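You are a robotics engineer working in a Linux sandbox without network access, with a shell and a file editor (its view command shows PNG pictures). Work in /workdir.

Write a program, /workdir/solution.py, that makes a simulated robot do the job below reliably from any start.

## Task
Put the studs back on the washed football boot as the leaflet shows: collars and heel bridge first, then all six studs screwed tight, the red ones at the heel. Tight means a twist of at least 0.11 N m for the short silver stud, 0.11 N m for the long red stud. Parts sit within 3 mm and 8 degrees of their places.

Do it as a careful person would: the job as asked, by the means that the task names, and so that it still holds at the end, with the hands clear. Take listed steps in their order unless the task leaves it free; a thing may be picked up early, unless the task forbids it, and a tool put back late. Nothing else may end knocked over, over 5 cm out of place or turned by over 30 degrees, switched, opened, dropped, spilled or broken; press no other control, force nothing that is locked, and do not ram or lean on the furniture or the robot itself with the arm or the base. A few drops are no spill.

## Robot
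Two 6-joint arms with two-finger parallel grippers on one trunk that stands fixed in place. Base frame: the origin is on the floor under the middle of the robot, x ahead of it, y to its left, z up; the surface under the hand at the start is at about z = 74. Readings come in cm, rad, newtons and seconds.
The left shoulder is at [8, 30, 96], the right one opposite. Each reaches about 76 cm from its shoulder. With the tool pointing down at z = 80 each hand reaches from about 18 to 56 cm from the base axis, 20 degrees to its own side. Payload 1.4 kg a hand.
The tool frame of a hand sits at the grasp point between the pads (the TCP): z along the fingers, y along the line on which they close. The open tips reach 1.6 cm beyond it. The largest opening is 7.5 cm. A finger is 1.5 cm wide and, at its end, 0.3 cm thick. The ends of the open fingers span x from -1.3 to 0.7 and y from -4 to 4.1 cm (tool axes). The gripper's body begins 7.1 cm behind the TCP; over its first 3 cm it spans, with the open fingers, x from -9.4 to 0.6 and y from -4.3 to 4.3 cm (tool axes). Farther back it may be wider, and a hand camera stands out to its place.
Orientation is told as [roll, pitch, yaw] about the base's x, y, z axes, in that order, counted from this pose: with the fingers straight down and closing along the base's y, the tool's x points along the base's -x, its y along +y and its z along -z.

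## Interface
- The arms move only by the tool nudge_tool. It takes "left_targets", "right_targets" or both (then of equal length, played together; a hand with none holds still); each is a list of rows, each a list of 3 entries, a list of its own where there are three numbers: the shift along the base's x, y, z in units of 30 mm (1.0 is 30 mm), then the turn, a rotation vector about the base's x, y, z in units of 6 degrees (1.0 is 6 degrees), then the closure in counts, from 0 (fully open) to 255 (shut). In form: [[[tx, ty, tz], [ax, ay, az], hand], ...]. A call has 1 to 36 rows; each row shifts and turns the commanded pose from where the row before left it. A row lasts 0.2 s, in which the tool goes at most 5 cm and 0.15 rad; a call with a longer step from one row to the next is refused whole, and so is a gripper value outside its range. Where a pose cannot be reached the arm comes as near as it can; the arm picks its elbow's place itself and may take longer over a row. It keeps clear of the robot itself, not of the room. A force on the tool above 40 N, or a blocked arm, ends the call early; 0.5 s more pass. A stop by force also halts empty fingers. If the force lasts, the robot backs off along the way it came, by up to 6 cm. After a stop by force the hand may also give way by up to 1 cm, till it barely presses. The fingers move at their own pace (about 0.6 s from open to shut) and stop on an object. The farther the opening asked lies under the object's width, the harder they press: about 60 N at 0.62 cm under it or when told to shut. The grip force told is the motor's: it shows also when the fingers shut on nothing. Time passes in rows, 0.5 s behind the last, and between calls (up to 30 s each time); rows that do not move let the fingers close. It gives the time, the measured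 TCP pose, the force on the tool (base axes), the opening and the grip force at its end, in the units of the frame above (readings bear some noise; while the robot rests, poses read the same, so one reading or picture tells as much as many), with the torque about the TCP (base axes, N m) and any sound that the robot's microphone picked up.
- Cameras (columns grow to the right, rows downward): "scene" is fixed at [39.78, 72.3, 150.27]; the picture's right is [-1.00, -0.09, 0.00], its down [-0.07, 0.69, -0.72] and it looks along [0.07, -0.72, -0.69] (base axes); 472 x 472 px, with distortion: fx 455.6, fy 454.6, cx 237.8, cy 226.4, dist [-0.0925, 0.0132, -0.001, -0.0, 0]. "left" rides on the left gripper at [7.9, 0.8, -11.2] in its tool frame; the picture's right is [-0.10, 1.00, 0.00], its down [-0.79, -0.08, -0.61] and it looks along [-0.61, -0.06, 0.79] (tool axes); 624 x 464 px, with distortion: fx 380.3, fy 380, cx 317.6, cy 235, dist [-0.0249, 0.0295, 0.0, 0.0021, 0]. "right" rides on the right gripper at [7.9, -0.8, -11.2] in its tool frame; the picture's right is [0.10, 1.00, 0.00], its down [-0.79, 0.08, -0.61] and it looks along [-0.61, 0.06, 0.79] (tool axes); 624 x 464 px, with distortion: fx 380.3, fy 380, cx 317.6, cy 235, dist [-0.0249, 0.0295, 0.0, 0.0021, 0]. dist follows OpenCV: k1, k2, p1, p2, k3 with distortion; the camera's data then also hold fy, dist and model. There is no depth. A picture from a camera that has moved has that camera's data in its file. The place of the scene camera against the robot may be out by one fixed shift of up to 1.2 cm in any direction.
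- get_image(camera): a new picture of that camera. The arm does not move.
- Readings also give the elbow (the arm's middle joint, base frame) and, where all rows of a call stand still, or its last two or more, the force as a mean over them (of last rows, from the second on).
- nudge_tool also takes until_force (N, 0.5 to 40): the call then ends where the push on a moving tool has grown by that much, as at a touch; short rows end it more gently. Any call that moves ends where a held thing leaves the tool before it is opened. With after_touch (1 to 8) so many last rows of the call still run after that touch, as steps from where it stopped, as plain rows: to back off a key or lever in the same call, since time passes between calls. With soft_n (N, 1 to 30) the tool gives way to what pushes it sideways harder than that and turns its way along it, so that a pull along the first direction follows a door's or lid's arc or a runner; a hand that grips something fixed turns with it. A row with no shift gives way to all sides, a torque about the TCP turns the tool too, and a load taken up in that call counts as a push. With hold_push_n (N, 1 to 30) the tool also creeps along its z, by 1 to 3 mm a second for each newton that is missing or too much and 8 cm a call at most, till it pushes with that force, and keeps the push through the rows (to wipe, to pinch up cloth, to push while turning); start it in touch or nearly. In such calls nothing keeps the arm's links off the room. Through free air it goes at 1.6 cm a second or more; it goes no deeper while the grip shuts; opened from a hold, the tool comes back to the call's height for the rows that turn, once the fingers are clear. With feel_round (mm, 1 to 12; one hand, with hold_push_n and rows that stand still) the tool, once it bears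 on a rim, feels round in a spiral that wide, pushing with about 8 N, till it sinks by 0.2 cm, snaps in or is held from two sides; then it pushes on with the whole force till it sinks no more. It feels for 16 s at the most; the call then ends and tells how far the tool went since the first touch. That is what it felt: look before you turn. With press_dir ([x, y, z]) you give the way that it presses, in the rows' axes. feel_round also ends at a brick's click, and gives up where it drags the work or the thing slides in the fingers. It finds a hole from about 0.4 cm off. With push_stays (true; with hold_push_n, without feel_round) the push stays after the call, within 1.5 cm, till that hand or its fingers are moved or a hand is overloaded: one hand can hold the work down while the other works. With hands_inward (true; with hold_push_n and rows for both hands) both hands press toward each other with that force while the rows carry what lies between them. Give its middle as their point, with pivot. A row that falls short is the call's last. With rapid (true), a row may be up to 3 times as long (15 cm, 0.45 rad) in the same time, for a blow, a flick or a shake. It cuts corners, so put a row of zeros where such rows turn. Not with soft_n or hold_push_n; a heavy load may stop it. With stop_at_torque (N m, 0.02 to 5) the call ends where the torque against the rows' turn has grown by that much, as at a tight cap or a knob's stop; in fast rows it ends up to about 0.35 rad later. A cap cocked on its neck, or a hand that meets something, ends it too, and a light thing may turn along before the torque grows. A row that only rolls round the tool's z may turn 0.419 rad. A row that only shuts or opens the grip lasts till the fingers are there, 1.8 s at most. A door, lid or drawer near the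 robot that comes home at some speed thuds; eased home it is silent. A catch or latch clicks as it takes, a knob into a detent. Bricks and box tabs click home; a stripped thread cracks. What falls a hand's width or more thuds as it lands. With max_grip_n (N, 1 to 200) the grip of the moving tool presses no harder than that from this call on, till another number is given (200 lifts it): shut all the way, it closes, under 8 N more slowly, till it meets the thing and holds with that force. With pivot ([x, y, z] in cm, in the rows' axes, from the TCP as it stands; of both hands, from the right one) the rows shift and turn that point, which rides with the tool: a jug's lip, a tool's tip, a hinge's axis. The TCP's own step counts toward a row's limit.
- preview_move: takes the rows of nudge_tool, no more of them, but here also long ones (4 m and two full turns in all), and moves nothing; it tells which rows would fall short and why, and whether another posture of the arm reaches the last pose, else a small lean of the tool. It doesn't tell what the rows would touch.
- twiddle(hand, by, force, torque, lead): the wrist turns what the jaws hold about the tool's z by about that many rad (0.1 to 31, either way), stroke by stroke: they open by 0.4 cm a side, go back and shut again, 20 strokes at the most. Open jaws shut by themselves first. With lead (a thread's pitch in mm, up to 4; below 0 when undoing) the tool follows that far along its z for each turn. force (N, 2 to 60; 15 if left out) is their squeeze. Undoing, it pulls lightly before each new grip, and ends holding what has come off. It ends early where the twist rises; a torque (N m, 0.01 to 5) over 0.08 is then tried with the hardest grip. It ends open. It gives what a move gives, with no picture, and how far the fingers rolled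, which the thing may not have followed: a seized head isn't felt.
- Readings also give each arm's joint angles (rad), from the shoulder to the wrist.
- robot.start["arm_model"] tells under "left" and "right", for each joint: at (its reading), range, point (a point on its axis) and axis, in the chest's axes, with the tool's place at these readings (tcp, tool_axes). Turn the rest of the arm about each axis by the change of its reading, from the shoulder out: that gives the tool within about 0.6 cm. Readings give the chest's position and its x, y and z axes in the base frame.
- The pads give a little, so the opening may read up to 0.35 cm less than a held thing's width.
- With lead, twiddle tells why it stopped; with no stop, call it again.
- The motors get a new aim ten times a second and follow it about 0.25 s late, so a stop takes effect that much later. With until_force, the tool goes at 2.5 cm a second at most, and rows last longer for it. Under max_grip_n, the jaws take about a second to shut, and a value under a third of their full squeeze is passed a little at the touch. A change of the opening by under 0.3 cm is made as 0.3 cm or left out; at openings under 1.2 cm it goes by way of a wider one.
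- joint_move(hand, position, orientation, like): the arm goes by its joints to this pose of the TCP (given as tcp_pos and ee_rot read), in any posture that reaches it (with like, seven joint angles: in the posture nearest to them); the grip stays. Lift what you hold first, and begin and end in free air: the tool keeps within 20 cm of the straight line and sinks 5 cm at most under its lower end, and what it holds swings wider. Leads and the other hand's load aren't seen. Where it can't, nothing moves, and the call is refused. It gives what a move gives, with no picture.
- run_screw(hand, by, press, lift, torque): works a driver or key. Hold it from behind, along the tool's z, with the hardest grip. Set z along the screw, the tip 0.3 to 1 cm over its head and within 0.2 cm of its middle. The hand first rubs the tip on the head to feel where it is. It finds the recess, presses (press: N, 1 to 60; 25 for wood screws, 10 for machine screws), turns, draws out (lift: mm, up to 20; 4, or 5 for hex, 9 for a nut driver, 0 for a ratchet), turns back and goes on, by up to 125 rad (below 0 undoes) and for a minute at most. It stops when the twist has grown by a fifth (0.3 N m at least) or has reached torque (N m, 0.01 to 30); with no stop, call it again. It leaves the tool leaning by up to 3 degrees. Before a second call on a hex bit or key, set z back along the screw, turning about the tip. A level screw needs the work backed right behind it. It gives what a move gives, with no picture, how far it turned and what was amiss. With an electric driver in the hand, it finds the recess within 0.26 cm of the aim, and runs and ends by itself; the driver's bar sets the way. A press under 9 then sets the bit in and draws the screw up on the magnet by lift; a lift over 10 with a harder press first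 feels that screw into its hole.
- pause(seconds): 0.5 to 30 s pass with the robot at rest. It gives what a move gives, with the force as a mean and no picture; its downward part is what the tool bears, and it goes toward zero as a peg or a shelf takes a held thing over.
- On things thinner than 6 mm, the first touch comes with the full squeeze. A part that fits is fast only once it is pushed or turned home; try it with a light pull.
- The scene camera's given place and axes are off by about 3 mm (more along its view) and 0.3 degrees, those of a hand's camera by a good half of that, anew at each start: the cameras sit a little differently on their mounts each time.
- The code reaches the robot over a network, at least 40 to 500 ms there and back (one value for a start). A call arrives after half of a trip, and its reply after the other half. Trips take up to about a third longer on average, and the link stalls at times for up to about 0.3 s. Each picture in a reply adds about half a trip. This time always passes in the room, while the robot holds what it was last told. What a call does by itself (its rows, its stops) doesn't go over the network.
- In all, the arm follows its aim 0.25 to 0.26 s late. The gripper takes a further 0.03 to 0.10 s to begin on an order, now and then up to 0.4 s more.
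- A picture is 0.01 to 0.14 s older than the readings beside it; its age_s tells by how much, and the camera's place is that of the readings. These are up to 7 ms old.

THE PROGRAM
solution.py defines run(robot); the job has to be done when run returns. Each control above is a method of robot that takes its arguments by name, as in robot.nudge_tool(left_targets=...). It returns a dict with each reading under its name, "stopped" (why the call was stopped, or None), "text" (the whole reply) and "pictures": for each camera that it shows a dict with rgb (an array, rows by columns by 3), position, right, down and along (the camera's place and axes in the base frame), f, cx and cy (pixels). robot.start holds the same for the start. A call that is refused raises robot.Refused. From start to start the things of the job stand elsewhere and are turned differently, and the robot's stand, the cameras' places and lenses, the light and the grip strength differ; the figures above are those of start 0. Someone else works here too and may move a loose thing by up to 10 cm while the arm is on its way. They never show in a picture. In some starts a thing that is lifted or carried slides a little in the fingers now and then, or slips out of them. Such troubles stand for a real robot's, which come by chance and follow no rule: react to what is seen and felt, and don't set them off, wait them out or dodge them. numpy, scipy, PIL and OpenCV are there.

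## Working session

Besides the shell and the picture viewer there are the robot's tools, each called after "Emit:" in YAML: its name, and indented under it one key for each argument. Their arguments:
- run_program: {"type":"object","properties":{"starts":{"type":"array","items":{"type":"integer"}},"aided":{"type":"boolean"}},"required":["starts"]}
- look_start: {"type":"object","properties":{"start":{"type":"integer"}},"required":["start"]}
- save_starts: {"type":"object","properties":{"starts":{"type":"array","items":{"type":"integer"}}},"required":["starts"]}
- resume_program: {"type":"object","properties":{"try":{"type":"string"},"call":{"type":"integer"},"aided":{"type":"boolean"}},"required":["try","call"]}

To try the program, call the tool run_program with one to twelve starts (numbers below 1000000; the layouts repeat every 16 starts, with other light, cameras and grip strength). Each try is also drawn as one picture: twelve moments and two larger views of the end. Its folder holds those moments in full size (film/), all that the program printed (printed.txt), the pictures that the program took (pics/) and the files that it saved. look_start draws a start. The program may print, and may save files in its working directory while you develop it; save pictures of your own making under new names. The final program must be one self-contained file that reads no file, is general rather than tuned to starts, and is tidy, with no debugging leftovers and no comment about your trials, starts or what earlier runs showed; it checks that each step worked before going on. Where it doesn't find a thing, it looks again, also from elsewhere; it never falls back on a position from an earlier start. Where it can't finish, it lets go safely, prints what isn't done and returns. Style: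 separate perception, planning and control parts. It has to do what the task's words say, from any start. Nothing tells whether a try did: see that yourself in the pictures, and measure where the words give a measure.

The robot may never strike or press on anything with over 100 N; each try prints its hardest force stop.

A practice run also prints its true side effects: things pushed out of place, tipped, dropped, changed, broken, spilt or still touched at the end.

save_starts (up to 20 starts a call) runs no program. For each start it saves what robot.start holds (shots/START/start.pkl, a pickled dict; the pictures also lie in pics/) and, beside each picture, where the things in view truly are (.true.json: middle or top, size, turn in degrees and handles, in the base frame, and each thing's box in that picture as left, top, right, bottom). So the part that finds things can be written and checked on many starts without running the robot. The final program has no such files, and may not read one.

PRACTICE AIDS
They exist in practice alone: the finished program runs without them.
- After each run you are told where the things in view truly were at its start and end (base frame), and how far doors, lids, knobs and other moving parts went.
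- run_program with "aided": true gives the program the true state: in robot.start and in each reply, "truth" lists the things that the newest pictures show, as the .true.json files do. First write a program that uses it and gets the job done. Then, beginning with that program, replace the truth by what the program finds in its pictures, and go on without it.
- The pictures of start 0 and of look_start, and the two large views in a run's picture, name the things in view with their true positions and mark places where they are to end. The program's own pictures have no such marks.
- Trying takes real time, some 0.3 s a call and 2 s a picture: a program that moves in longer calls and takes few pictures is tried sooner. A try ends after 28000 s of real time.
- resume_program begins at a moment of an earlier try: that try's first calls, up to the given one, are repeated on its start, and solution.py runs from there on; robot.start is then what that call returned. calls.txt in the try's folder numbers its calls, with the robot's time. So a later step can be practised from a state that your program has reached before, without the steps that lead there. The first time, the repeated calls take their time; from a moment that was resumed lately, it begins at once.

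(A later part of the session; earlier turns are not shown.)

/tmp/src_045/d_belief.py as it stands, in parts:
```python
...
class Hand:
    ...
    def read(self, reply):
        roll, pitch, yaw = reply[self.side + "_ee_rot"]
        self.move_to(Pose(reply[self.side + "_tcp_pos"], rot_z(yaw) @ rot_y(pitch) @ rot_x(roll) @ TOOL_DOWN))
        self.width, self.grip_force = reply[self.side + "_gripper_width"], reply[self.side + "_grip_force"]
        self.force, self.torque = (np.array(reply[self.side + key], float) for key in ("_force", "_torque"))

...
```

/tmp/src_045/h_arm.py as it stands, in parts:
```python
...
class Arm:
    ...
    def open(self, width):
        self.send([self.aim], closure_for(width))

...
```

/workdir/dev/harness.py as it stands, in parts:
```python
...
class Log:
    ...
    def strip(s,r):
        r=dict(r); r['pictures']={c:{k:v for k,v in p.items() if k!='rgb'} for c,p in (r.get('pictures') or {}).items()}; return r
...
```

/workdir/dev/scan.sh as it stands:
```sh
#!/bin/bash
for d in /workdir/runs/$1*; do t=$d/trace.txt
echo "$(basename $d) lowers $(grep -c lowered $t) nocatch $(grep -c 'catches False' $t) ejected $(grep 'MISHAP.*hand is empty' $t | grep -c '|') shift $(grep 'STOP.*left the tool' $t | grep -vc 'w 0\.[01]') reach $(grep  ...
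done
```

```bash
cd /workdir; cat src/f_room.py src/g_planning.py
```

```text
# =============================================================================
# Perception: what stands where
# =============================================================================

SEATED = [0.03, 0.03, 0.02, 0, 0, 0]        # how well a part's place is known once it is home
STARTED = [0.03, 0.03, 0.2, 0, 0, 0]        # and a stud's while it is being screwed down


class Part(Thing):
    """A collar, bridge or stud; its holder is a hand, the block, the boot, or None on the table."""

    def __init__(self, belief, kind, pose, spread, holder=None):
        super().__init__(belief, pose, spread, SHAPES[kind], holder)
        self.kind, self.tight = kind, False

    def put(self, pose, spread, holder=None):
        super().put(pose, spread, holder)
        self.parts = (HELD_SHAPES if isinstance(holder, Hand) else SHAPES)[self.kind]

    def rest(self, place, yaw, spread):
        """It lies on the table, at about this place."""
        self.put(resting(self.kind, place, yaw), [spread, spread, 0, 0, 0, 0.15 * (self.kind == "bridge")])

    @property
    def middle(self):
        return self.pose.apply(self.parts[-1][0].middle)


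class Room:
    """All that has been found so far."""

    def __init__(self, belief):
        self.belief = belief
        self.platform = Thing(belief, Pose(), np.zeros(6), [(PLATFORM, Pose())])
        self.boot = self.leaflet = self.block = None
        self.leaflet_score, self.parts, self.oriented, self.dismissed = 0.0, [], set(), []

    def things(self):
        return [thing for thing in (self.platform, self.boot, self.leaflet, self.block) if thing] + self.parts

    def held_by(self, holder):
        return [part for part in self.parts if part.holder is holder]

    def loose(self, kind):
        return [part for part in self.parts if part.kind == kind and part.holder in (None, self.block)]

    def fitted(self, kind, socket):
        """The part of this kind that is on a socket of the boot, or None."""
        return next((part for part in self.held_by(self.boot)
                     if part.kind == kind and level_gap(part.local.p, socket) < 1), None)

    def forget(self, part):
        self.parts = [other for other in self.parts if other is not part]

    def forget_table(self):
        self.parts, self.dismissed = [part for part in self.parts if part.holder], []

    def study(self, view):
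        """Take in whatever a wide view shows."""
        self.spot_boot(view)
        if self.boot:
            self.spot_leaflet(view)
            self.spot_block(view)
            self.spot_parts(view)

    def spot_boot(self, view):
        """Find the boot by its sockets, or, once a camera has done so, follow their outlines."""
        if view.camera in self.oriented:
            self.fit_boot(view)
            return
        found = find_sockets(view)
        if not found:
            return
        pose, numbers, pixels = found
        boot = self.boot or Thing(self.belief, pose, [5, 5, 0.2, 0, 0, 0.2],
                                  [(BOSS, Pose(socket)) for socket in SOCKETS] + [(BOOT, Pose())])
        prior = self.belief.state
        view.tie(boot, SOCKETS[numbers] + BOSS.middle, pixels)
        if sum(share > 0.5 for share in view.fit(boot)[boot]) < 3:
            self.belief.restore(prior)
        else:
            self.boot = boot
            self.oriented.add(view.camera)

    def fit_boot(self, view, *others):
        return view.fit(self.boot, *self.held_by(self.boot), *others)

    def spot_leaflet(self, view):
        if self.leaflet_score < 0.9 or view.camera.holder is None:
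            pose, score = find_leaflet(view, self.boot.pose.apply(BOOT_MIDDLE), [self.boot])
            if score > np.clip(self.leaflet_score, 0.7, 0.9):
                self.leaflet, self.leaflet_score = Thing(self.belief, pose, np.zeros(6), [(LEAFLET, Pose())]), score

    def spot_block(self, view):
        pose = find_block(view, self.boot.pose.apply(BOOT_MIDDLE), 50, [self.platform, self.boot, self.leaflet])
        if not pose:
            return False
        if not (self.block and level_gap(pose.p, self.block.pose.p) < 2.5 and view.fit(self.block)[self.block]):
            self.parts = [part for part in self.parts if not self.block or part.holder is not self.block]
            self.block = Thing(self.belief, pose, [1, 1, 0, 0, 0, 0.12], [(BLOCK, Pose())])
            if not view.fit(self.block)[self.block]:
                return False
        self.read_holes(view)
        return True

    def read_holes(self, view):
        """Note which kind of stud stands in each of the block's holes."""
        free = view.free([self.platform, self.boot, self.leaflet])
        for hole in BLOCK_HOLES:
            kind = stud_at(view, free, self.block.pose.apply(hole))
            known = [part for part in self.held_by(self.block) if level_gap(part.local.p, hole) < 1]
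            if kind and [part.kind for part in known] != [kind]:
                self.parts = [part for part in self.parts if part not in known]
                if kind in SHAPES:
                    self.parts.append(Part(self.belief, kind, Pose(hole), [0.03] * 3 + [0] * 3, self.block))

    def is_plausible(self, sighting):
        """Not where it was dismissed, no glint on the bridge, and of a kind that the boot still lacks."""
        rings = [("silver stud", ring.p) for bridge in self.loose("bridge") for _, ring in bridge.solids()]
        return (sum(part.kind == sighting.kind for part in self.held_by(self.boot)) < KIT[sighting.kind]
                and not any(kind == sighting.kind and level_gap(place, sighting.place) < 1.5 for kind, place in self.dismissed + rings))

    def spot_parts(self, view):
        """Note the parts that lie on the table."""
        covers = [thing for thing in self.things() if thing not in self.held_by(None)]
        seen = []
        for sighting in filter(self.is_plausible, find_parts(view, self.boot.pose.apply(BOOT_MIDDLE), 56, covers)):
            known = [part for part in self.held_by(None) if part.kind == sighting.kind and part not in seen
                     and level_gap(part.pose.p, sighting.place) < 3.5]
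            part = min(known, key=lambda part: level_gap(part.pose.p, sighting.place), default=None)
            if not part:
                part = Part(self.belief, sighting.kind, Pose(), np.zeros(6))
                self.parts.append(part)
            part.rest(sighting.place, sighting.bearing, 0.6)
            seen.append(part)

    def sits_at(self, view, part, place):
        """Whether a collar or the bridge shows at a place on the boot; a miss along the line of sight tells nothing."""
        part.put(place, [0.3] * 3 + [0.02] * 3, self.boot)
        shows = bool(self.fit_boot(view)[part])
        centres = np.array([offset.apply(shape.middle) for shape, offset in part.parts])
        seen, wanted = part.pose.apply(centres), (self.boot.pose @ place).apply(centres)
        sight = seen - view.camera.pose.p
        part.put(place, SEATED, self.boot)
        return shows and np.all(np.linalg.norm(np.cross(seen - wanted, sight), axis=1) < 0.27 * np.linalg.norm(sight, axis=1))

    def refit_held(self, view, part):
        """Follow a part that has slid in the fingers, which it does mostly downward."""
        if view.agreement(part) < 0.5:
            down = part.holder.pose.R[2] * [-1, 0, -1]
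            spread = np.array([0.1, 0.02, 0.1, 0.01, 0.06, 0.01]) * (0.25 if part.kind in STUD_FACETS else 1)
            view.fit_widely([part], part.slot, spread, np.r_[0.3 * down, 0, 0, 0])

    def refit(self, view, part, doubt=20 * DEG):
        """Fit a resting part, whose heading may be out by the doubt; tells whether it is there."""
        if part.holder or part.kind not in STUD_FACETS:
            things = [part.holder, *self.held_by(part.holder)] if part.holder else [part]
            return any(view.fit(*things).values()) or view.fit_widely(things, view.camera.holder.drift, 6 * Hand.DRIFT)
        yaws = bearing(part.pose.R[:, 2]) + np.arange(-doubt, doubt, 8 * DEG)
        score, yaw, pixel = match_stud(view, part.kind, part.pose.apply(HEX_MIDDLE), yaws)
        there = score > 0.2 + 0.03 * doubt          # the more headings are tried, the better a chance match gets
        if there:
            part.nominal = part.nominal.turned(rot_z(yaw - bearing(part.pose.R[:, 2])), part.nominal.apply(HEX_MIDDLE))
            view.tie(part, [HEX_MIDDLE], pixel, noise=1.5)
        return there

# =============================================================================
# Planning: grips, viewpoints and routes
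# =============================================================================

Grip = namedtuple("Grip", "tool width merit")        # the tool's pose in the frame of the part
Stance = namedtuple("Stance", "score tool way")      # the way leads up from the tool's pose
Transfer = namedtuple("Transfer", "score arm part grip goal")
TIP_LIFT = 0.25
OPEN_BY = 1.7
HEX_WIDTH = 1.4
SCREW_OPENING = 2.9
STEADY_REACH = 0.85                                  # with less reach to spare, a swinging arm rings


def lying(pose):
    return pose.R[2, 2] < 0.5


def on_table(pose):
    return pose.p[2] < TABLE_Z + 1.5


def grips_for(kind, pose, exact):
    """The ways to take a part that rests like this; exact ones leave no doubt how it lies in the fingers."""
    frame, best_tilt, tilts = Pose(), 33, (15, 25, 33, 40, 45, 50, 53)
    if kind == "collar":
        spots = [((0, 0), 0, 2.1, 0.0)]
    elif kind == "bridge":
        spots = [((-0.2, 0), yaw, 1.2, -0.01 * abs(yaw)) for yaw in ((0,) if exact else (0, -15, 15))]
        if not exact:
            spots += [((-2, 0), yaw, 2.1, -0.1 - 0.005 * abs(yaw)) for yaw in (0, -15, 15, -30, 30)]
            spots += [((0, 0), 90, 6.0, -0.35)]
    elif lying(pose):
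        frame = resting(kind, (0, 0), 0).inverse().shifted([-TABLE_Z, 0, 0])
        spots = [((0.12, 0), 0, HEX_WIDTH, -0.2)]
        if exact:
            best_tilt, tilts = -10, (-26, -18, -10, -3)
        else:
            length = np.ptp(np.vstack([hull.points for hull in STUD_FACETS[kind]])[:, 2])
            spots = [((0, 0), side + yaw, HEX_WIDTH, -0.2 - 0.008 * abs(yaw)) for side in (0, 180) for yaw in (0, -12, 12, -24, 24)]
            spots += [((length / 2 - SHANK_LENGTH - HEX_MIDDLE[2], 0), yaw, length, -0.5) for yaw in (90, -90)]
    else:
        spots = [((0, 0), 0, HEX_WIDTH, 0.0)]
    if not exact:
        tilts += (0, -15, -30)
    return [Grip(frame @ pinch([*spot, TIP_LIFT], yaw * DEG, tilt * DEG), width, merit - 0.004 * abs(tilt - best_tilt))
            for spot, yaw, width, merit in spots for tilt in tilts]


def like_poses(kind, pose):
    """The poses in which a part looks as it does in this one."""
    turns = np.arange(0, 360, 360 if lying(pose) else 180 if kind == "bridge" else 10) * DEG
    return [Pose(pose.p, pose.R @ rot_z(turn)) for turn in turns]


def load_spheres(part):
    xs = (-2, 0, 2) if part.kind == "bridge" else (0,)
    return np.c_[part.local.apply([[x, 0, 0.3] for x in xs]), np.full(len(xs), 1.2)]


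def off_radial(arm, pose):
    """The angle by which the hand is turned from the arm's own direction."""
    return wrap(bearing(pose.R[:, 1]) - np.pi / 2 - bearing(pose.p - arm.model.base))


class Planner:
    """Plans for the room as it is believed to be now; the ignored things are no obstacles."""

    def __init__(self, room, *ignored):
        self.room, self.comforts = room, {}
        things = [thing for thing in room.things() if not isinstance(thing.holder, Hand)]
        self.solids = [solid for thing in things if thing not in ignored for solid in thing.solids()]

    def gaps(self, spheres):
        """Each sphere's distance from the nearest obstacle."""
        flat = spheres.reshape(-1, 4)
        gaps = flat[:, 2] - TABLE_Z
        for shape, pose in self.solids:
            local = pose.local(flat[:, :3])
            near = np.linalg.norm(local - shape.middle, axis=1) < shape.radius + 4 + flat[:, 3]
            if near.any():
                gaps[near] = np.minimum(gaps[near], shape.distance(local[near]))
        return (gaps - flat[:, 3]).reshape(spheres.shape[:-1])

    def comfort(self, arm, pose, width, room=0.0):
        """1 where the arm takes the pose with ease and keeps clear, below 0 where it can't."""
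        key = (arm.side, pose.p.tobytes(), pose.R.tobytes(), width, room)
        if key not in self.comforts:
            q = arm.model.solve(pose)
            q = arm.hand.joints_for(pose) if arm.model.ease(q) > -0.4 else q
            comfort = min(arm.model.ease(q), 1.0)
            if comfort > 0:
                spheres = arm.hand.body(q, hand_spheres(width))
                wanted = np.minimum(0.35 + 0.08 * np.linalg.norm(spheres[:, :3] - pose.apply(FINGER_END), axis=1), 2.5)
                comfort = min(comfort, np.min((self.gaps(spheres) - room) / wanted))
            self.comforts[key] = comfort
        return self.comforts[key]

    def stance(self, arm, kind, pose, grip, taking=False):
        """The best way to hold a part at a pose with this grip; from the table it may be taken at a slant."""
        best = Stance(0.0, None, UP)
        tools = sorted((like @ grip.tool for like in like_poses(kind, pose)), key=lambda tool: abs(off_radial(arm, tool)))
        for tool, slant in itertools.product(tools, (0, 1) if taking and on_table(pose) else (0,)):
            cost, comfort = 0.1 * (abs(off_radial(arm, tool)) + slant), 1.0
            way = UP - slant * np.cross(tool.R[:, 1], UP)
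            for height, leeway in ((0, 1), (3.5, 2), (1.7, 2)):
                if comfort - cost > best.score:
                    comfort = min(comfort, leeway * self.comfort(arm, tool.shifted(height * way), grip.width + OPEN_BY))
            if comfort - cost > best.score:
                best = Stance(comfort - cost, tool, way)
        return best

    def transfer(self, arms, part, start, goal, least=0.0):
        """The best way to bring a part from one pose to another with one grip, or None."""
        best, grips = None, grips_for(part.kind, start, exact=not on_table(goal))
        for arm, grip in itertools.product(arms, sorted(grips, key=lambda grip: -grip.merit)):
            score = 1.0
            for pose in (start, goal):
                if score + grip.merit > (best.score if best else -1) and score > least:
                    score = min(score, self.stance(arm, part.kind, pose, grip, pose is start).score)
            if score > least and score + grip.merit > (best.score if best else -1):
                best = Transfer(score + grip.merit, arm, part, grip, goal)
        return best

    def free_spots(self, kind):
        """Poses in which a part can rest on the open table in front of the boot."""
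        boot = self.room.boot.pose
        for x, y in itertools.product((-15, -21, -27), (-9, 3, -21, 15)):
            place = boot.apply([x, y, 0])
            if self.gaps(np.array([[*place[:2], TABLE_Z + 9, 0], [*place[:2], TABLE_Z + 5, 0]])).min() > 4.9:
                for yaw in range(0, {"collar": 30, "bridge": 180}.get(kind, 360), 30):
                    yield resting(kind, place, yaw * DEG)

    def detour(self, arms, part, goal):
        """A first transfer to a spot on the table from which a second one reaches the goal, or None."""
        best = Transfer(-1.0, None, part, None, None)
        for spot in self.free_spots(part.kind) if part.holder is None else ():
            second = self.transfer(arms, part, spot, goal)
            first = second and second.score > best.score and self.transfer(arms, part, part.pose, spot)
            if first and min(first.score, second.score) > best.score:
                best = first._replace(score=min(first.score, second.score))
            if best.score > 0.7:
                break
        return best if best.arm else None

    def in_sight(self, eye, point):
        return not any(shape.blocks(pose.local(eye), pose.local([point]), 0.3)[0]
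                       for shape, pose in self.solids if shape.radius > 10)

    def viewpoint(self, arm, point, distance, turn=0.0, tilt=15 * DEG):
        """A pose from which the hand's camera sees the point below the fingers, and its score."""
        best = (0.0, None)
        choices = box(np.arange(-80, 81, 20) * DEG, np.arange(0, 51, 10) * DEG, distance * np.array([1, 1.2, 1.5, 2]))
        costs = np.abs(choices - [turn, tilt, distance]) @ [0.25, 0.3, 0.5 / distance]
        for cost, (yaw, lean, reach) in zip(np.sort(costs), choices[np.argsort(costs)]):
            if 2 - cost <= best[0]:
                break
            R = tool_rotation(bearing(point - arm.model.base) + yaw, lean)
            eye = point - reach * R @ [-0.4, 0, 0.917]
            pose = Pose(eye - R @ arm.mount.p, R)
            comfort = self.comfort(arm, pose, 7.5, room=2.5) if self.in_sight(eye, point) else -1
            if comfort > 0 and 1 + comfort - cost > best[0]:
                best = (1 + comfort - cost, pose)
        return best

    def first_twist(self, arm, axis):
        """Poses that turn the tool clockwise round an upright axis: by 10 degrees, and on as far as there is room."""
        poses = [arm.hand.pose.turned(rot_z(-k * 5 * DEG), axis) for k in range(13)]
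        return poses[:3] + list(itertools.takewhile(
            lambda pose: min(self.comfort(arm, pose.shifted(lift * UP), SCREW_OPENING) for lift in (0, 2)) > 0.5, poses[3:]))

    def sweep(self, arm, point, width):
        """The best stroke round an upright axis through a point: score, tilt, first and last yaw."""
        best = (0.0, None, None, None)
        yaws = bearing(point - arm.model.base) + np.arange(-75, 76, 7.5) * DEG
        for tilt in np.array([33, 40, 46, 52, 58]) * DEG:
            poses = [pinch(point, yaw, tilt) for yaw in yaws]
            spare = np.array([arm.model.spare_reach(arm.hand.joints_for(pose)) for pose in poses])
            comfort = np.minimum([self.comfort(arm, pose, width) for pose in poses], (spare - STEADY_REACH) / 1.8)
            for steps, gain in ((16, 1.0), (14, 0.9), (8, 0.55), (6, 0.45), (4, 0.1), (2, 0.02)):
                worst = np.lib.stride_tricks.sliding_window_view(comfort, steps + 1).min(axis=1)
                scores = gain * np.minimum(worst / 0.6, 1) * (1 - 0.01 * np.abs(np.arange(len(worst)) + steps / 2 - 10))
                k = scores.argmax()
                if scores[k] * (1 - 0.1 * tilt) > best[0]:
                    best = (scores[k] * (1 - 0.1 * tilt), tilt, yaws[k + steps], yaws[k])
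        return best

    def stopovers(self, arm, q):
        """Postures above, behind and beside a given one, for getting to it or away from it."""
        pose, swing = arm.model.forward(q), rot_z(q[0])
        shifts = [[-back, 0, lift] for lift in (4, 9, 16, 24) for back in (0, 5, 12, 22)]
        shifts += [[-back, aside, lift] for back, lift in ((0, 2), (6, 8)) for aside in (-5, 5)] + [[-6, 0, 1.5]]
        poses = [pose.shifted(swing @ shift) for shift in shifts]
        poses += [Pose(arm.model.base + swing @ [out, 0, 5], tool_rotation(q[0], tilt * DEG)) for out, tilt in ((22, 8), (36, 25))]
        return [q] + [q for q in map(arm.model.solve, poses) if arm.model.ease(q) > 0.3]

    def route(self, arm, goal, spheres):
        """Postures that lead the hand, given as spheres, to a pose; None where there is no clear way."""
        ends = [arm.hand.q, arm.hand.joints_for(goal)]
        bodies = [arm.hand.body(q, spheres) for q in ends]
        end_gaps = [self.gaps(body) for body in bodies]
        known = {}

        def clear(a, b, margin):
            """Whether a leg keeps the margin, which sets in gradually from the route's ends."""
            key = (a.tobytes(), b.tobytes())
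            if key not in known:
                path = np.array([arm.hand.body(q, spheres) for q in np.linspace(a, b, int(length(a, b) / 2.5) + 2)])
                known[key] = self.gaps(path), [np.linalg.norm((path - body)[..., :3], axis=2) for body in bodies]
            gaps, ways = known[key]
            wanted = np.minimum(*[gap - 0.3 + 0.1 * margin * way for gap, way in zip(end_gaps, ways)])
            return np.all(gaps >= np.minimum(wanted, margin))

        def length(a, b):
            return np.linalg.norm((a - b) * [50, 45, 35, 22, 18, 9])

        ways = [(ends[0], a, b, ends[1]) for a, b in itertools.product(*[self.stopovers(arm, q) for q in ends])]
        ways.sort(key=lambda way: sum(length(a, b) + 5 * (a is not b) for a, b in zip(way, way[1:])))
        for margin, way in itertools.product((2.5, 1.6, 0.9), ways):
            if clear(*way[:2], margin) and clear(*way[2:], margin) and clear(*way[1:3], margin):
                return [b for a, b in zip(way, way[1:]) if a is not b]
        return None
```

```bash
cd /workdir; cat src/h_arm.py src/j_job.py; bash dev/scan.sh 045
```

```text
# =============================================================================
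# Control: one arm
# =============================================================================

SHUT = 255


class Mishap(Exception):
    """A step did not work."""


class Slip(Mishap):
    """What a hand held has left its fingers."""


def closure_for(width):
    return int(round(np.clip(SHUT * (1 - width / 7.5), 0, SHUT)))


def straight_path(start, end, step=2.5):
    twist = start.twist_to(end)
    count = int(max(np.linalg.norm(twist[:3]) / step, np.linalg.norm(twist[3:]) / 0.145)) + 1
    return [start.twisted(twist * k / count) for k in range(1, count + 1)]


def joint_path(model, q_start, q_end, step=3.5):
    poses = [model.forward(q_start + (q_end - q_start) * k / 12) for k in range(13)]
    twists = np.array([a.twist_to(b) for a, b in zip(poses, poses[1:])])
    count = int(12 * max(np.linalg.norm(twists[:, :3], axis=1).max() / step,
                         np.linalg.norm(twists[:, 3:], axis=1).max() / 0.125)) + 1
    return [model.forward(q_start + (q_end - q_start) * k / count) for k in range(1, count + 1)]


class Arm:
    """Moves one tool to true poses; aim is the pose that the motors were last told."""

    def __init__(self, rig, side):
        self.rig, self.side, self.model = rig, side, ARMS[side]
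        self.hand = Hand(rig.belief, side)
        self.hand.read(rig.robot.start)
        self.aim, self.closure = self.hand.reading, closure_for(self.hand.width)
        self.mount = self.hand.reading.inverse() @ Picture(rig.robot.start["pictures"][side]).told
        self.camera = Thing(rig.belief, self.mount, [0.2] * 3 + [0.002] * 3, holder=self.hand)
        self.gripper = Thing(rig.belief, Pose(), np.zeros(6), holder=self.hand)

    def play(self, aims, **options):
        """One call with aims as rows; gives why it stopped, if it did."""
        steps = [start.twist_to(end) for start, end in zip([self.aim, *aims], aims)]
        rows = [[list(step[:3] / 3), list(step[3:] / (6 * DEG)), self.closure] for step in steps]
        reply = self.rig.robot.nudge_tool(**{self.side + "_targets": rows}, **options)
        self.rig.absorb(reply)
        self.aim = aims[-1]
        if not (reply["stopped"] or "out of reach" in reply["text"]):
            return None
        shortfall, self.aim = np.linalg.norm(self.aim.p - self.hand.reading.p), self.hand.reading
        return reply["stopped"] or ("out of reach" if shortfall > 2 else None)

    def pace(self, aim):
        """The longest step of a row; a stretched arm goes slowly, or it would ring."""
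        return np.clip(0.6 * self.model.spare_reach(self.model.solve(aim)), 0.5, 4.5)

    def send(self, aims, closure=None):
        """Go through aims; where a held thing only shifts in the fingers, grip it again and go on."""
        self.closure = self.closure if closure is None else closure
        aims, shifts = [self.model.attainable(aim) for aim in aims], 0
        while aims:
            aims = [aim for leg in zip([self.aim, *aims], aims) for aim in straight_path(*leg, self.pace(leg[1]))]
            stop = self.play(aims[:36])
            if stop and "left the tool" in stop and shifts < 5:
                row = int(re.search(r"\d+", stop)[0]) if "row" in stop else len(aims[:36])
                self.play([self.aim])
                aims, shifts = aims[row - 1:], shifts + 1
            elif stop:
                raise Mishap(f"the {self.side} arm stopped: {stop}")
            else:
                aims = aims[36:]
            if self.closure == SHUT and not self.holding:
                raise Slip(f"the {self.side} hand is empty")

    @property
    def holding(self):
        return self.closure == SHUT and self.hand.width > 0.25

    def swing(self, q, closure=None):
        self.send(joint_path(self.model, self.model.solve(self.aim), q), closure)

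    def shift(self, shift, step=2.5):
        self.send(straight_path(self.aim, self.aim.shifted(shift), step))

    def open(self, width):
        self.send([self.aim], closure_for(width))

    def shut(self, force):
        self.closure = SHUT
        if self.play([self.aim], max_grip_n=force):
            self.play([self.aim])
        return self.hand.width

    def trim(self, miss):
        """Move the aim by a twist, and on through the swing joint's play."""
        lever = np.cross(UP, self.hand.pose.p - self.model.base)
        aside = miss[:3] @ lever / np.linalg.norm(lever)
        play = lever * (self.hand.slack + np.sign(aside) * self.hand.PLAY) * (abs(aside) > 0.04)
        step = np.clip(np.linalg.norm(miss[:3]) / 3, 0.35, 1.5)
        self.send(straight_path(self.aim, self.aim.twisted(miss + np.r_[play, 0, 0, 0]), step))

    def settle(self, pose, level=0.1, height=0.15, tries=5):
        """Trim the aim till the tool rests at the pose, in spite of friction and play."""
        for k in range(tries):
            miss = self.hand.pose.twist_to(pose)
            if np.hypot(*miss[:2]) < level and abs(miss[2]) < height:
                break
            self.trim(miss * [1, 1, 1, 0.6, 0.6, 0.6] * (1 if k < 2 else 0.7))
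            if np.linalg.norm(self.hand.reading.p - self.aim.p) > 2.2:
                self.relax()
                raise Mishap(f"something is in the way of the {self.side} hand")

    @property
    def ahead(self):
        return np.cross(self.hand.pose.R[:, 1], UP)

    @property
    def lag(self):
        """How far the tool stays above its aim; it grows with what the tool presses on."""
        return self.hand.reading.p[2] - self.aim.p[2]

    def lower(self, pose, free, beyond=0.4):
        """Go down toward a pose till the tool bears on something; steer only while more than free above it."""
        sunk = 1.0
        while self.lag < (0.75 if sunk < 0.1 else 1.5) and self.hand.pose.p[2] > pose.p[2] - beyond:
            before = self.hand.pose.p
            steer = 0.7 * (pose.p - before) if before[2] - pose.p[2] > free else -0.08 * self.ahead * (self.lag > 0.3)
            self.trim(np.r_[steer[:2], -0.25, 0, 0, 0])
            sunk = before[2] - self.hand.pose.p[2]

    def wiggle(self, size):
        """Let the aim circle once, so that what bears on a rim may slip in."""
        ahead, turns = self.ahead, np.linspace(0, 3 * np.pi, 13)
        self.send([self.aim.shifted(size * (np.sin(t) * ahead + 0.7 * np.cos(t) * np.cross(UP, ahead))) for t in turns]
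                  + [self.aim])

    def relax(self):
        """Take back what the aim presses by."""
        self.shift((self.hand.reading.p - self.aim.p) * 0.7)

    def rise(self):
        """Get clear of whatever is round the fingers, without spreading them or losing what they hold."""
        self.send([self.aim.shifted(3 * UP)], self.closure if self.holding else closure_for(max(self.hand.width, 1.0)))

    def let_go(self):
        if self.holding:
            self.relax()
            self.open(self.hand.width + OPEN_BY)
            self.shift(3 * UP, step=1.0)
        else:
            self.rise()


class Rig:
    """Both arms and all cameras."""

    def __init__(self, robot):
        self.robot, self.belief = robot, Belief()
        self.arms = [Arm(self, side) for side in SIDES]
        self.room = Room(self.belief)
        self.scene = Thing(self.belief, Picture(robot.start["pictures"]["scene"]).told, [0.7] * 3 + [0.005] * 3)

    def absorb(self, reply):
        for arm in self.arms:
            arm.hand.read(reply)

    def look(self, arm=None, reply=None):
        """A view from a hand's camera, taken once it is at rest, or from the scene camera."""
        name = arm.side if arm else "scene"
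        picture = Picture((reply or self.robot.get_image(camera=name))["pictures"][name])
        if arm and np.linalg.norm(picture.told.p - (arm.hand.reading @ arm.mount).p) > 0.3:
            self.absorb(self.robot.pause(seconds=1.0))
            picture = Picture(self.robot.get_image(camera=name)["pictures"][name])
        if arm:
            arm.hand.move_to(picture.told @ arm.mount.inverse())
            arm.gripper.parts = gripper_parts(arm.hand.width)
        spheres = np.vstack([other.hand.body(other.hand.q, hand_spheres(other.hand.width))
                             for other in self.arms if other is not arm])
        return View(picture, arm.camera if arm else self.scene, self.room, [arm.gripper] if arm else [], spheres)

# =============================================================================
# The job
# =============================================================================

Step = namedtuple("Step", "kind socket")
FAR_ROW_FIRST = SOCKETS[[4, 2, 5, 3]]
STAGES = [[Step("collar", socket) for socket in FAR_ROW_FIRST] + [Step("bridge", np.zeros(3))],
          [Step("silver stud", socket) for socket in FAR_ROW_FIRST] + [Step("red stud", socket) for socket in SOCKETS[:2]]]
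ATTEMPTS = 6


class Job:
    def __init__(self, robot):
        self.rig = Rig(robot)
        self.room, self.scout = self.rig.room, Scout(self.rig)
        self.fitter = Fitter(self.scout)

    def is_done(self, step):
        part = self.room.boot and self.room.fitted(*step)
        return bool(part) and (part.tight or step.kind not in STUD_FACETS)

    def choose(self, parts, place):
        """The best next transfer of one of these parts toward a place on the boot, or None."""
        arms, goal = self.scout.ready_arms(), self.room.boot.pose @ place
        transfers = (Planner(self.room, part).transfer(arms, part, part.pose, goal, 0.15) for part in parts)
        direct = max(filter(None, transfers), key=lambda it: it.score + 0.1 * (it.arm is self.scout.working), default=None)
        if direct and direct.score > 0.5:
            return direct
        detour = next(filter(None, (Planner(self.room, part).detour(arms, part, goal) for part in parts)), None)
        return detour if detour and (not direct or detour.score > direct.score + 0.25) else direct

    def fetch(self, kind, place):
        """Get a part into a hand, with a grip that can bring it to its place on the boot."""
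        def best():
            return self.choose(self.room.loose(kind), place)

        near = self.room.boot.pose.apply(BOOT_MIDDLE)
        for _ in range(10):
            near = next((part.pose.p for part in self.room.loose(kind)), near)
            transfer = best() or self.scout.search(best, near)
            if not transfer:
                raise Mishap(f"no {kind} is to be seen within reach")
            near = transfer.part.pose.p
            transfer = self.scout.sight(transfer.part, transfer.arm) and self.choose([transfer.part], place)
            if transfer:
                _, arm, part, grip, goal = transfer
                self.fitter.take(arm, part, grip)
                if not on_table(goal):
                    return arm, part
                self.fitter.set_down(arm, part, goal)
        raise Mishap(f"no {kind} could be taken")

    def do(self, step):
        kind, socket = step
        if kind not in STUD_FACETS:
            self.fitter.seat(*self.fetch(kind, Pose(socket)), Pose(socket))
            return
        if not self.room.fitted(kind, socket):
            place = Pose(socket + STUD_START * UP)
            self.fitter.start_stud(*self.fetch(kind, place), place)
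        Wrench(self.scout, self.room.fitted(kind, socket), socket).tighten()

    def recover(self):
        if self.scout.working:
            self.fitter.free_hand(self.scout.working)
        self.scout.park()
        self.room.forget_table()
        self.scout.overview()

    def persist(self, action, *details):
        """Try an action till it works, recovering from each mishap; tells whether it did."""
        for attempt in range(ATTEMPTS):
            try:
                if attempt:
                    self.recover()
                action(*details)
                return True
            except (Mishap, self.rig.robot.Refused) as mishap:
                print(f"Trouble: {mishap}.")
        return False

    def complete(self, stage):
        """Do a stage's steps and look the result over; tells whether all is in place."""
        for _ in range(2):
            self.room.forget_table()
            if not all(self.is_done(step) or self.persist(self.do, step) for step in stage):
                return False
            self.persist(self.scout.inspect)
            if all(map(self.is_done, stage)):
                return True
        return False

    def work(self):
        finished = (self.scout.ready_arms() or self.persist(self.scout.get_ready)) and all(map(self.complete, STAGES))
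        self.persist(self.scout.park if finished else self.recover)
        left = Counter(step.kind for stage in STAGES for step in stage if not self.is_done(step))
        if left:
            print("Not done:", ", ".join(f"{count} x {kind}" for kind, count in left.items()))


def run(robot):
    Job(robot).work()
045_start240 lowers 15 nocatch 0 ejected 4 shift 0 reach 0 force 0 badgrip 0 refitF 0 
045_start242 lowers 14 nocatch 0 ejected 4 shift 0 reach 0 force 0 badgrip 0 refitF 0 
045_start243 lowers 17 nocatch 0 ejected 1 shift 0 reach 0 force 0 badgrip 0 refitF 0 
045_start244 lowers 16 nocatch 0 ejected 1 shift 0 reach 0 force 0 badgrip 0 refitF 0 
045_start247 lowers 20 nocatch 2 ejected 1 shift 0 reach 0 force 0 badgrip 0 refitF 0 
045_start249 lowers 15 nocatch 0 ejected 2 shift 0 reach 0 force 0 badgrip 1 refitF 0 
045_start253 lowers 13 nocatch 0 ejected 6 shift 0 reach 0 force 0 badgrip 0 refitF 0 
045_start257 lowers 14 nocatch 0 ejected 3 shift 0 reach 0 force 0 badgrip 0 refitF 0 
045_start261 lowers 17 nocatch 0 ejected 0 shift 0 reach 0 force 0 badgrip 0 refitF 1 
045_start262 lowers 14 nocatch 0 ejected 0 shift 0 reach 1 force 0 badgrip 0 refitF 1 
045_start270 lowers 15 nocatch 0 ejected 0 shift 0 reach 0 force 0 badgrip 0 refitF 0 
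045_start278 lowers 13 nocatch 0 ejected 1 shift 0 reach 0 force 0 badgrip 0 refitF 0 
```

```bash
cd /workdir; cat src/i_skills.py
```

```text
# =============================================================================
# Control: going about and looking
# =============================================================================

class Scout:
    """Takes the arms, one at a time, to where they are needed, and looks for things."""

    def __init__(self, rig):
        self.rig, self.room, self.arms = rig, rig.room, rig.arms
        self.working = None

    def ready_arms(self):
        return [arm for arm in self.arms if arm.camera in self.room.oriented]

    def lookout(self, arm, outward, reach=20, height=100, tilt=4):
        """A pose high up and close to the arm's base, turned outward from straight ahead."""
        yaw = np.sign(arm.model.base[1]) * outward * DEG
        return Pose(arm.model.base * [1, 1, 0] + reach * heading(yaw) + height * UP, tool_rotation(yaw, tilt * DEG))

    def travel(self, arm, pose, width=None):
        """Go to a pose by a clear route, with the other arm out of the way."""
        if self.working is not arm:
            self.park()
        self.working = arm
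        spheres = np.vstack([hand_spheres(max(arm.hand.width, width or 0))]
                            + [load_spheres(part) for part in self.room.held_by(arm.hand)])
        route = Planner(self.room).route(arm, pose, spheres)
        if route is None:
            raise Mishap(f"no clear way for the {arm.side} arm")
        for q in route:
            arm.swing(q, closure_for(width) if width and q is route[-1] else None)

    def park(self):
        if self.working:
            self.travel(self.working, self.lookout(self.working, 55))
        self.working = None

    def look_at(self, point, distance, arms=None, **style):
        """A view of a point from whichever hand gets the best one; None where neither does."""
        planner = Planner(self.room)
        choices = [(*planner.viewpoint(arm, point, distance, **style), arm) for arm in arms or self.arms]
        _, pose, arm = max(choices, key=lambda choice: choice[0] + 0.2 * (choice[2] is self.working and choice[0] > 0))
        if pose is None:
            return None
        self.travel(arm, pose, 7.5)
        return self.rig.look(arm)

    def overview(self):
        self.park()
        self.room.study(self.rig.look())

    def get_ready(self):
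        """Find the boot, and let each hand learn its errors from it."""
        for arm in self.arms:
            self.rig.look(arm, self.rig.robot.start).fit(arm.gripper)
        self.room.study(self.rig.look(None, self.rig.robot.start))
        for arm in self.arms:
            arm.shift(9 * UP)
            arm.swing(arm.model.solve(self.lookout(arm, 55)))
        self.overview()
        for arm, outward in itertools.product(self.arms, (-25, 0, -50, 25)):
            if not self.room.boot:
                self.travel(arm, self.lookout(arm, outward, 26, 106, 18))
                self.room.study(self.rig.look(arm))
        if not self.room.boot:
            raise Mishap("the boot is nowhere to be seen")
        for arm in reversed(self.arms):
            for turn, tilt, distance in ((0, 20, 30), (-35, 40, 24), (35, 40, 24)):
                view = self.look_at(self.room.boot.pose.apply(BOOT_MIDDLE), distance, [arm], turn=turn * DEG, tilt=tilt * DEG)
                if view:
                    view.fit(arm.gripper)
                    self.room.spot_boot(view)
                    self.room.spot_leaflet(view)
        if not self.ready_arms():
            raise Mishap("no hand gets a good look at the boot")
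        self.search(lambda: self.room.block, self.room.boot.pose.apply([0, -35, 0]))

    def search(self, found, near):
        """Look over the table, outward from a point, till what is wanted has been found; gives that."""
        self.overview()
        middle = self.room.boot.pose.apply(BOOT_MIDDLE)
        points = [point for point in box((27, 41, 55, 69), np.arange(-63, 64, 18), (TABLE_Z,))
                  if level_gap(point, middle) < 50]
        result = found()
        for point in sorted([near * [1, 1, 0] + TABLE_Z * UP, *points], key=lambda point: level_gap(point, near)):
            view = not result and self.look_at(point, 32)
            if view:
                self.room.study(view)
                result = found()
        return result

    def sight(self, part, arm):
        """Look at where a part should be; tells whether it is still there."""
        place = part.holder.pose.apply([0, 0, BLOCK_HEIGHT + 0.5]) if part.holder else part.middle
        view = self.look_at(place, 27, [arm])
        if not view:
            return True
        self.room.spot_block(view)
        if not part.holder:
            self.room.spot_parts(view)
        there = part in self.room.parts and self.room.refit(view, part, np.pi)
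        closer = lying(part.pose) and self.look_at(part.middle, 18, [arm])
        if closer and self.room.refit(closer, part, np.pi) or there:
            return True
        self.room.forget(part)
        self.room.dismissed.append((part.kind, place))
        return False

    def confirm(self, part, place):
        """Look from several sides whether a collar or the bridge sits at a place on the boot."""
        views = (self.look_at(part.middle, 20, self.ready_arms(), turn=turn * DEG, tilt=25 * DEG) for turn in (-40, 0, 40))
        return any(view and self.room.sits_at(view, part, place) for view in views)

    def inspect(self):
        """Look over the sole, and forget the parts that are no longer where they were put."""
        doubtful = [part for part in self.room.held_by(self.room.boot) if part.parts[0][0].hue]
        for turn in (0, -40, 40):
            if doubtful:
                place = np.mean([part.middle for part in doubtful], axis=0)
                view = self.look_at(place, 26, self.ready_arms(), turn=turn * DEG)
                shares = self.room.fit_boot(view or self.rig.look())
                doubtful = [part for part in doubtful if not shares[part]]
        for part in doubtful:
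            self.room.forget(part)


# =============================================================================
# Control: taking, seating and screwing
# =============================================================================

CARRY_FORCE = 35
SCREW_FORCE = 30
SCREW_HEIGHT = 1.25             # of the fingers' ends above the pad
FREE_TURNS, MOST_TURNS = 5, 11  # before a stud can be tight, and after which it must be
STUD_START = 1.5                # of a stud's head above the pad, before it is turned
PULL = 2.0                      # an aim this far above the tool pulls with about 6 N
BLOCK_DRAG = [0.4, 0.4, 0, 0, 0, 0.05]      # how far the block may move when a stud is drawn from it
SET_DOWN_GAP = 0.4              # from here a part is lowered onto the table by feel


class Fitter:
    def __init__(self, scout):
        self.scout, self.rig, self.room = scout, scout.rig, scout.room

    def take(self, arm, part, grip):
        _, tool, way = Planner(self.room, part).stance(arm, part.kind, part.pose, grip, taking=True)
        if tool is None:
            raise Mishap(f"the {part.kind} is out of reach")
        offset = part.pose.inverse() @ tool

        def over(height):
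            return (part.pose @ offset).shifted(height * way)

        self.scout.travel(arm, over(3.5), grip.width + OPEN_BY)
        if not self.room.refit(self.rig.look(arm), part):
            self.room.forget(part)
            raise Mishap(f"the {part.kind} is not where it was")
        arm.settle(over(1.9), 0.3, 0.5)
        arm.settle(over(0.6), 0.25, 0.4)
        self.room.refit(self.rig.look(arm), part, 8 * DEG)
        arm.settle(over(0))
        width = arm.shut(CARRY_FORCE)
        if part.holder:
            self.rig.belief.loosen(part.holder.slot, BLOCK_DRAG)
        if abs(width - grip.width) > 0.4:
            self.room.forget(part)
            raise Mishap(f"the fingers missed the {part.kind}")
        doubt = [0.15 if lying(part.pose) else 0.05, 0.02, 0.05, 0.01, 0.02, 0.01]
        part.hand_to(arm.hand)
        R = rot_exp(np.cross(part.local.R @ offset.R[:, 1], [0, 1, 0])) @ part.local.R
        part.put(Pose(part.local.p * [1, 0, 1] - R @ offset.p * [0, 1, 0], R), doubt, arm.hand)
        arm.shift(2.5 * way, step=0.6)

    def check_hold(self, arm, part):
        """Look where the hand is, whether it still holds a part, and whether that has slid."""
        if arm.hand.width < 0.8:
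            raise Slip(f"the {part.kind} has slipped out")
        view = self.rig.look(arm)
        self.room.fit_boot(view)
        self.room.refit_held(view, part)

    def bring(self, arm, part, goal, clearance):
        """Hold a part just above its goal, given as a function; gives the tool's pose for a shift from that goal."""
        grip = Grip(part.local.inverse(), arm.hand.width, 0)
        tool = Planner(self.room).stance(arm, part.kind, goal(), grip).tool
        if tool is None:
            raise Mishap(f"the place for the {part.kind} is out of reach")
        turn = rot_z(bearing((goal().inverse() @ tool @ part.local).R[:, 0]))

        def over(shift):
            return (goal() @ Pose(R=turn)).shifted(shift) @ part.local.inverse()

        self.scout.travel(arm, over((clearance + 3) * UP))
        self.check_hold(arm, part)
        arm.settle(over((clearance + 0.8) * UP), 0.2, 0.3)
        self.check_hold(arm, part)
        return over

    def press_home(self, arm, part, over, clearance, askew=False):
        """Lower a part onto its goal; where it is askew or lands on a rim, wiggle it, and then try beside it."""
        def is_home(within):
            self.check_hold(arm, part)
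            return arm.hand.pose.p[2] - over(shift).p[2] < within

        for forward, left in ((0, 0), (-0.3, 0), (0.3, 0), (0, 0.25), (0, -0.25), (-0.6, 0), (0.6, 0)):
            shift = forward * arm.ahead + left * np.cross(UP, arm.ahead)
            arm.settle(over(shift + (clearance + 0.4) * UP), 0.1, 0.3)
            arm.lower(over(shift), clearance + 0.1)
            if is_home(0.2) and not askew:
                return
            arm.wiggle(0.4)
            arm.lower(over(shift), 9)
            if is_home(0.3):
                return
            arm.relax()
            arm.shift(0.8 * UP)
        raise Mishap(f"the {part.kind} does not go home")

    def set_down(self, arm, part, spot):
        over = self.bring(arm, part, lambda: spot.shifted(SET_DOWN_GAP * UP), 0.0)
        arm.lower(over(-SET_DOWN_GAP * UP), 0.3, beyond=1.0)
        part.rest(part.pose.p, bearing(spot.R[:, 1]) - np.pi / 2, 0.4)
        arm.let_go()

    def free_hand(self, arm):
        """Get a hand empty and into free air; what it still holds is laid on the table."""
        if not arm.holding:
            for part in self.room.held_by(arm.hand):
                self.room.forget(part)
        elif not self.room.held_by(arm.hand):
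            arm.open(arm.hand.width + OPEN_BY)
        arm.rise()
        for part in self.room.held_by(arm.hand):
            planner, grip = Planner(self.room), Grip(part.local.inverse(), arm.hand.width, 0)
            spots = list(planner.free_spots(part.kind))
            if part.kind in STUD_FACETS:
                spots += [Pose([*spot.p[:2], TABLE_Z + SHANK_LENGTH]) for spot in spots[::12]]
            scores = [planner.stance(arm, part.kind, spot.shifted(SET_DOWN_GAP * UP), grip).score for spot in spots]
            self.set_down(arm, part, spots[np.argmax(scores)])

    @contextlib.contextmanager
    def may_drop_in(self, part, place):
        """Go on where a part slips out right over its place; the next check tells whether it has landed there."""
        try:
            yield
        except Slip:
            if level_gap(part.pose.p, self.room.boot.pose.apply(place.p)) > 1:
                raise

    def seat(self, arm, part, place):
        """Put a collar or the bridge on its sockets."""
        boot = self.room.boot
        with self.may_drop_in(part, place):
            self.press_home(arm, part, self.bring(arm, part, lambda: boot.pose @ place, 0.5), 0.5)
        part.put(place, SEATED, boot)
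        arm.let_go()
        at_once = part.kind == "collar" and self.room.sits_at(self.rig.look(arm), part, place)
        if not (at_once or self.scout.confirm(part, place)):
            self.room.forget(part)
            raise Mishap(f"the {part.kind} does not sit right")

    def catches(self, arm, part, axis):
        """Give a stud a first twist, and try with a light pull whether its thread has caught."""
        arm.relax()
        arm.shift(-0.25 * UP)
        offset = arm.aim.p - arm.hand.reading_for(arm.hand.pose).p
        aims = [arm.hand.reading_for(pose).shifted(offset) for pose in Planner(self.room, part).first_twist(arm, axis)]
        arm.send(aims)
        height = arm.hand.reading.p[2]
        arm.shift((arm.lag + PULL) * UP, step=1.0)
        caught = arm.hand.reading.p[2] - height < 0.55
        if not caught:
            arm.send([aim.shifted(PULL * UP) for aim in reversed(aims)])
        return caught

    def engage(self, arm, part, place):
        """Set a stud into its socket so that its thread catches."""
        boot = self.room.boot
        over = self.bring(arm, part, lambda: boot.pose @ place, 0.6)
        for attempt in range(4):
            self.press_home(arm, part, over, 0.6, askew=attempt > 0)
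            held = part.local
            part.put(place, STARTED, boot)
            if self.catches(arm, part, boot.pose.apply(place.p)):
                return
            part.put(held, [0.1, 0.02, 0.1, 0.01, 0.05, 0.01], arm.hand)
        raise Mishap(f"the thread of the {part.kind} does not catch")

    def start_stud(self, arm, part, place):
        with self.may_drop_in(part, place):
            self.engage(arm, part, place)
        part.put(place, STARTED, self.room.boot)
        arm.let_go()


class Wrench:
    """Screws a started stud down, stroke by stroke, with the tilted hand swinging round the stud's axis."""

    def __init__(self, scout, part, socket):
        self.scout, self.rig, self.room, self.part, self.socket = scout, scout.rig, scout.room, part, socket
        planner, point = Planner(self.room, part), self.room.boot.pose.apply(socket) + SCREW_HEIGHT * UP
        choices = [(*planner.sweep(arm, point, SCREW_OPENING), arm) for arm in scout.ready_arms()]
        _, self.tilt, self.first, self.last, self.arm = max(
            choices, key=lambda choice: choice[0] * (1.1 if choice[4] is scout.working else 1))
        if self.tilt is None:
            raise Mishap(f"there is no room to turn the {part.kind}")

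    def at(self, yaw, lift=0.0):
        return pinch(self.room.boot.pose.apply(self.socket) + (SCREW_HEIGHT + lift) * UP, yaw, self.tilt)

    def arc(self, end, trim):
        """Swing to a yaw, while the aim's offset from the stud changes evenly to the trim."""
        hand = self.arm.hand
        start = end + wrap(bearing(self.arm.ahead) - end)
        offset = self.arm.aim.p - hand.reading_for(self.at(start)).p
        shares = np.linspace(0, 1, int(abs(end - start) / (7.6 * DEG)) + 2)[1:]
        self.arm.send([hand.reading_for(self.at(start + share * (end - start))).shifted(offset + share * (trim - offset))
                       for share in shares])

    def look(self):
        self.room.fit_boot(self.rig.look(self.arm))

    def grip(self):
        """Shut the jaws on the head, at another height where they meet the dome or the collar."""
        for lift in (0, -0.1, 0.1, -0.2, 0.2):
            self.arm.settle(self.at(self.first, lift), 0.22, 0.18)
            if 1.2 < self.arm.shut(SCREW_FORCE) < 1.6:
                return
            self.arm.open(SCREW_OPENING)
            self.look()
        self.room.forget(self.part)
        raise Mishap(f"the {self.part.kind} does not stand in its socket")

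    def stroke(self, steps):
        """Turn the head; gives how often its corners forced the jaws apart."""
        widths = [self.arm.hand.width]
        try:
            for yaw in np.linspace(self.first, self.last, steps + 1)[1:]:
                self.arc(yaw, -0.15 * UP)
                widths.append(self.arm.hand.width)
        except Slip:
            self.arm.rise()
        self.arm.open(SCREW_OPENING)
        return len(find_peaks([*widths, 0], height=1.37, prominence=0.085)[0])

    def tighten(self):
        """Go on till the head stays put under the jaws, which takes about twice the twist that is asked."""
        arm, span = self.arm, self.first - self.last
        self.scout.travel(arm, self.at(self.last, 3.5), SCREW_OPENING)
        self.look()
        self.arc(self.first, 3.5 * UP)
        self.look()
        arm.settle(self.at(self.first, 0.6), 0.2, 0.3)
        rides, trim = 0, -0.2 * UP
        for count in range(int(MOST_TURNS * 2 * np.pi / span)):
            if count % 6 == 0:
                self.look()
            self.grip()
            running = count * span < FREE_TURNS * 2 * np.pi
            rides += self.stroke(1 if running else int(span / (20 * DEG) + 0.5)) * (not running)
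            if rides >= 2:
                arm.shift(3 * UP, step=1.0)
                self.part.put(Pose(self.socket + COLLAR_HEIGHT * UP), [0.03, 0.03, 0.05, 0, 0, 0], self.room.boot)
                self.part.tight = True
                return
            self.arc(self.first, trim)
            trim = np.clip(trim + 0.6 * (self.at(self.first).p - arm.hand.pose.p), -0.8, 0.8)
        raise Mishap(f"the {self.part.kind} does not get tight")
```

```bash
cd /workdir; cat src/[a-y]_*.py > /tmp/clean.py; python - <<'E'
import ast,re,collections
src=open('/tmp/clean.py').read()
t=ast.parse(src)
names=collections.Counter(re.findall(r'[A-Za-z_][A-Za-z_0-9]*',src))
for n in ast.walk(t):
    if isinstance(n,(ast.FunctionDef,ast.ClassDef)) and names[n.name]<2 and not n.name.startswith('__'): print('unused def',n.name)
    if isinstance(n,ast.Name) and isinstance(n.ctx,ast.Store) and names[n.id]<2: print('unused name',n.id,n.lineno)
    if isinstance(n,ast.Attribute) and isinstance(n.ctx,ast.Store):
        loads=[m for m in ast.walk(t) if isinstance(m,ast.Attribute) and m.attr==n.attr and isinstance(m.ctx,ast.Load)]
        if not loads: print('attr never read',n.attr,n.lineno)
for f in ast.walk(t):
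    if isinstance(f,ast.FunctionDef):
        st={m.id for m in ast.walk(f) if isinstance(m,ast.Name) and isinstance(m.ctx,ast.Store)}|{a.arg for a in f.args.args}
        ld={m.id for m in ast.walk(f) if isinstance(m,ast.Name) and isinstance(m.ctx,ast.Load)}
        u=st-ld-{'_','self'}
        if u: print(f.name,'unused locals',u)
for i,l in enumerate(src.split('\n'),1):
    if len(l)>125: print(i,len(l),l.strip()[:100])
E
```

```text
unused def on_level
attr never read force 545
attr never read torque 545
attr never read grip_force 546
attr never read grip_force 551
attr never read force 552
attr never read torque 552
patches unused locals {'spreads'}
289 127 WHOLE_SILVER_STUD = Shape("white", SHANK, lathe((0.74, 0), (0.74, HEX_HEIGHT), sides=16), SILVER_CAP
692 126 shift, score = peak(outline.matches(self.picture, part[0].hue, reach) / len(outline.points) - 0.012 
921 134 fits = (cue.lengths[0] < patch.length < cue.lengths[1] + smear and cue.widths[0] < patch.width < cue
925 136 if fits and new and patch.whole > cue.whole and alone > cue.alone and level_gap(patch.middle, near) 
1088 136 and not any(kind == sighting.kind and level_gap(place, sighting.place) < 1.5 for kind, place in self
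1112 126 return shows and np.all(np.linalg.norm(np.cross(seen - wanted, sight), axis=1) < 0.27 * np.linalg.no
1173 132 spots = [((0, 0), side + yaw, HEX_WIDTH, -0.2 - 0.008 * abs(yaw)) for side in (0, 180) for yaw in (0
1327 131 poses += [Pose(arm.model.base + swing @ [out, 0, 5], tool_rotation(q[0], tilt * DEG)) for out, tilt 
1610 126 view = self.look_at(self.room.boot.pose.apply(BOOT_MIDDLE), distance, [arm], turn=turn * DEG, tilt=t
```

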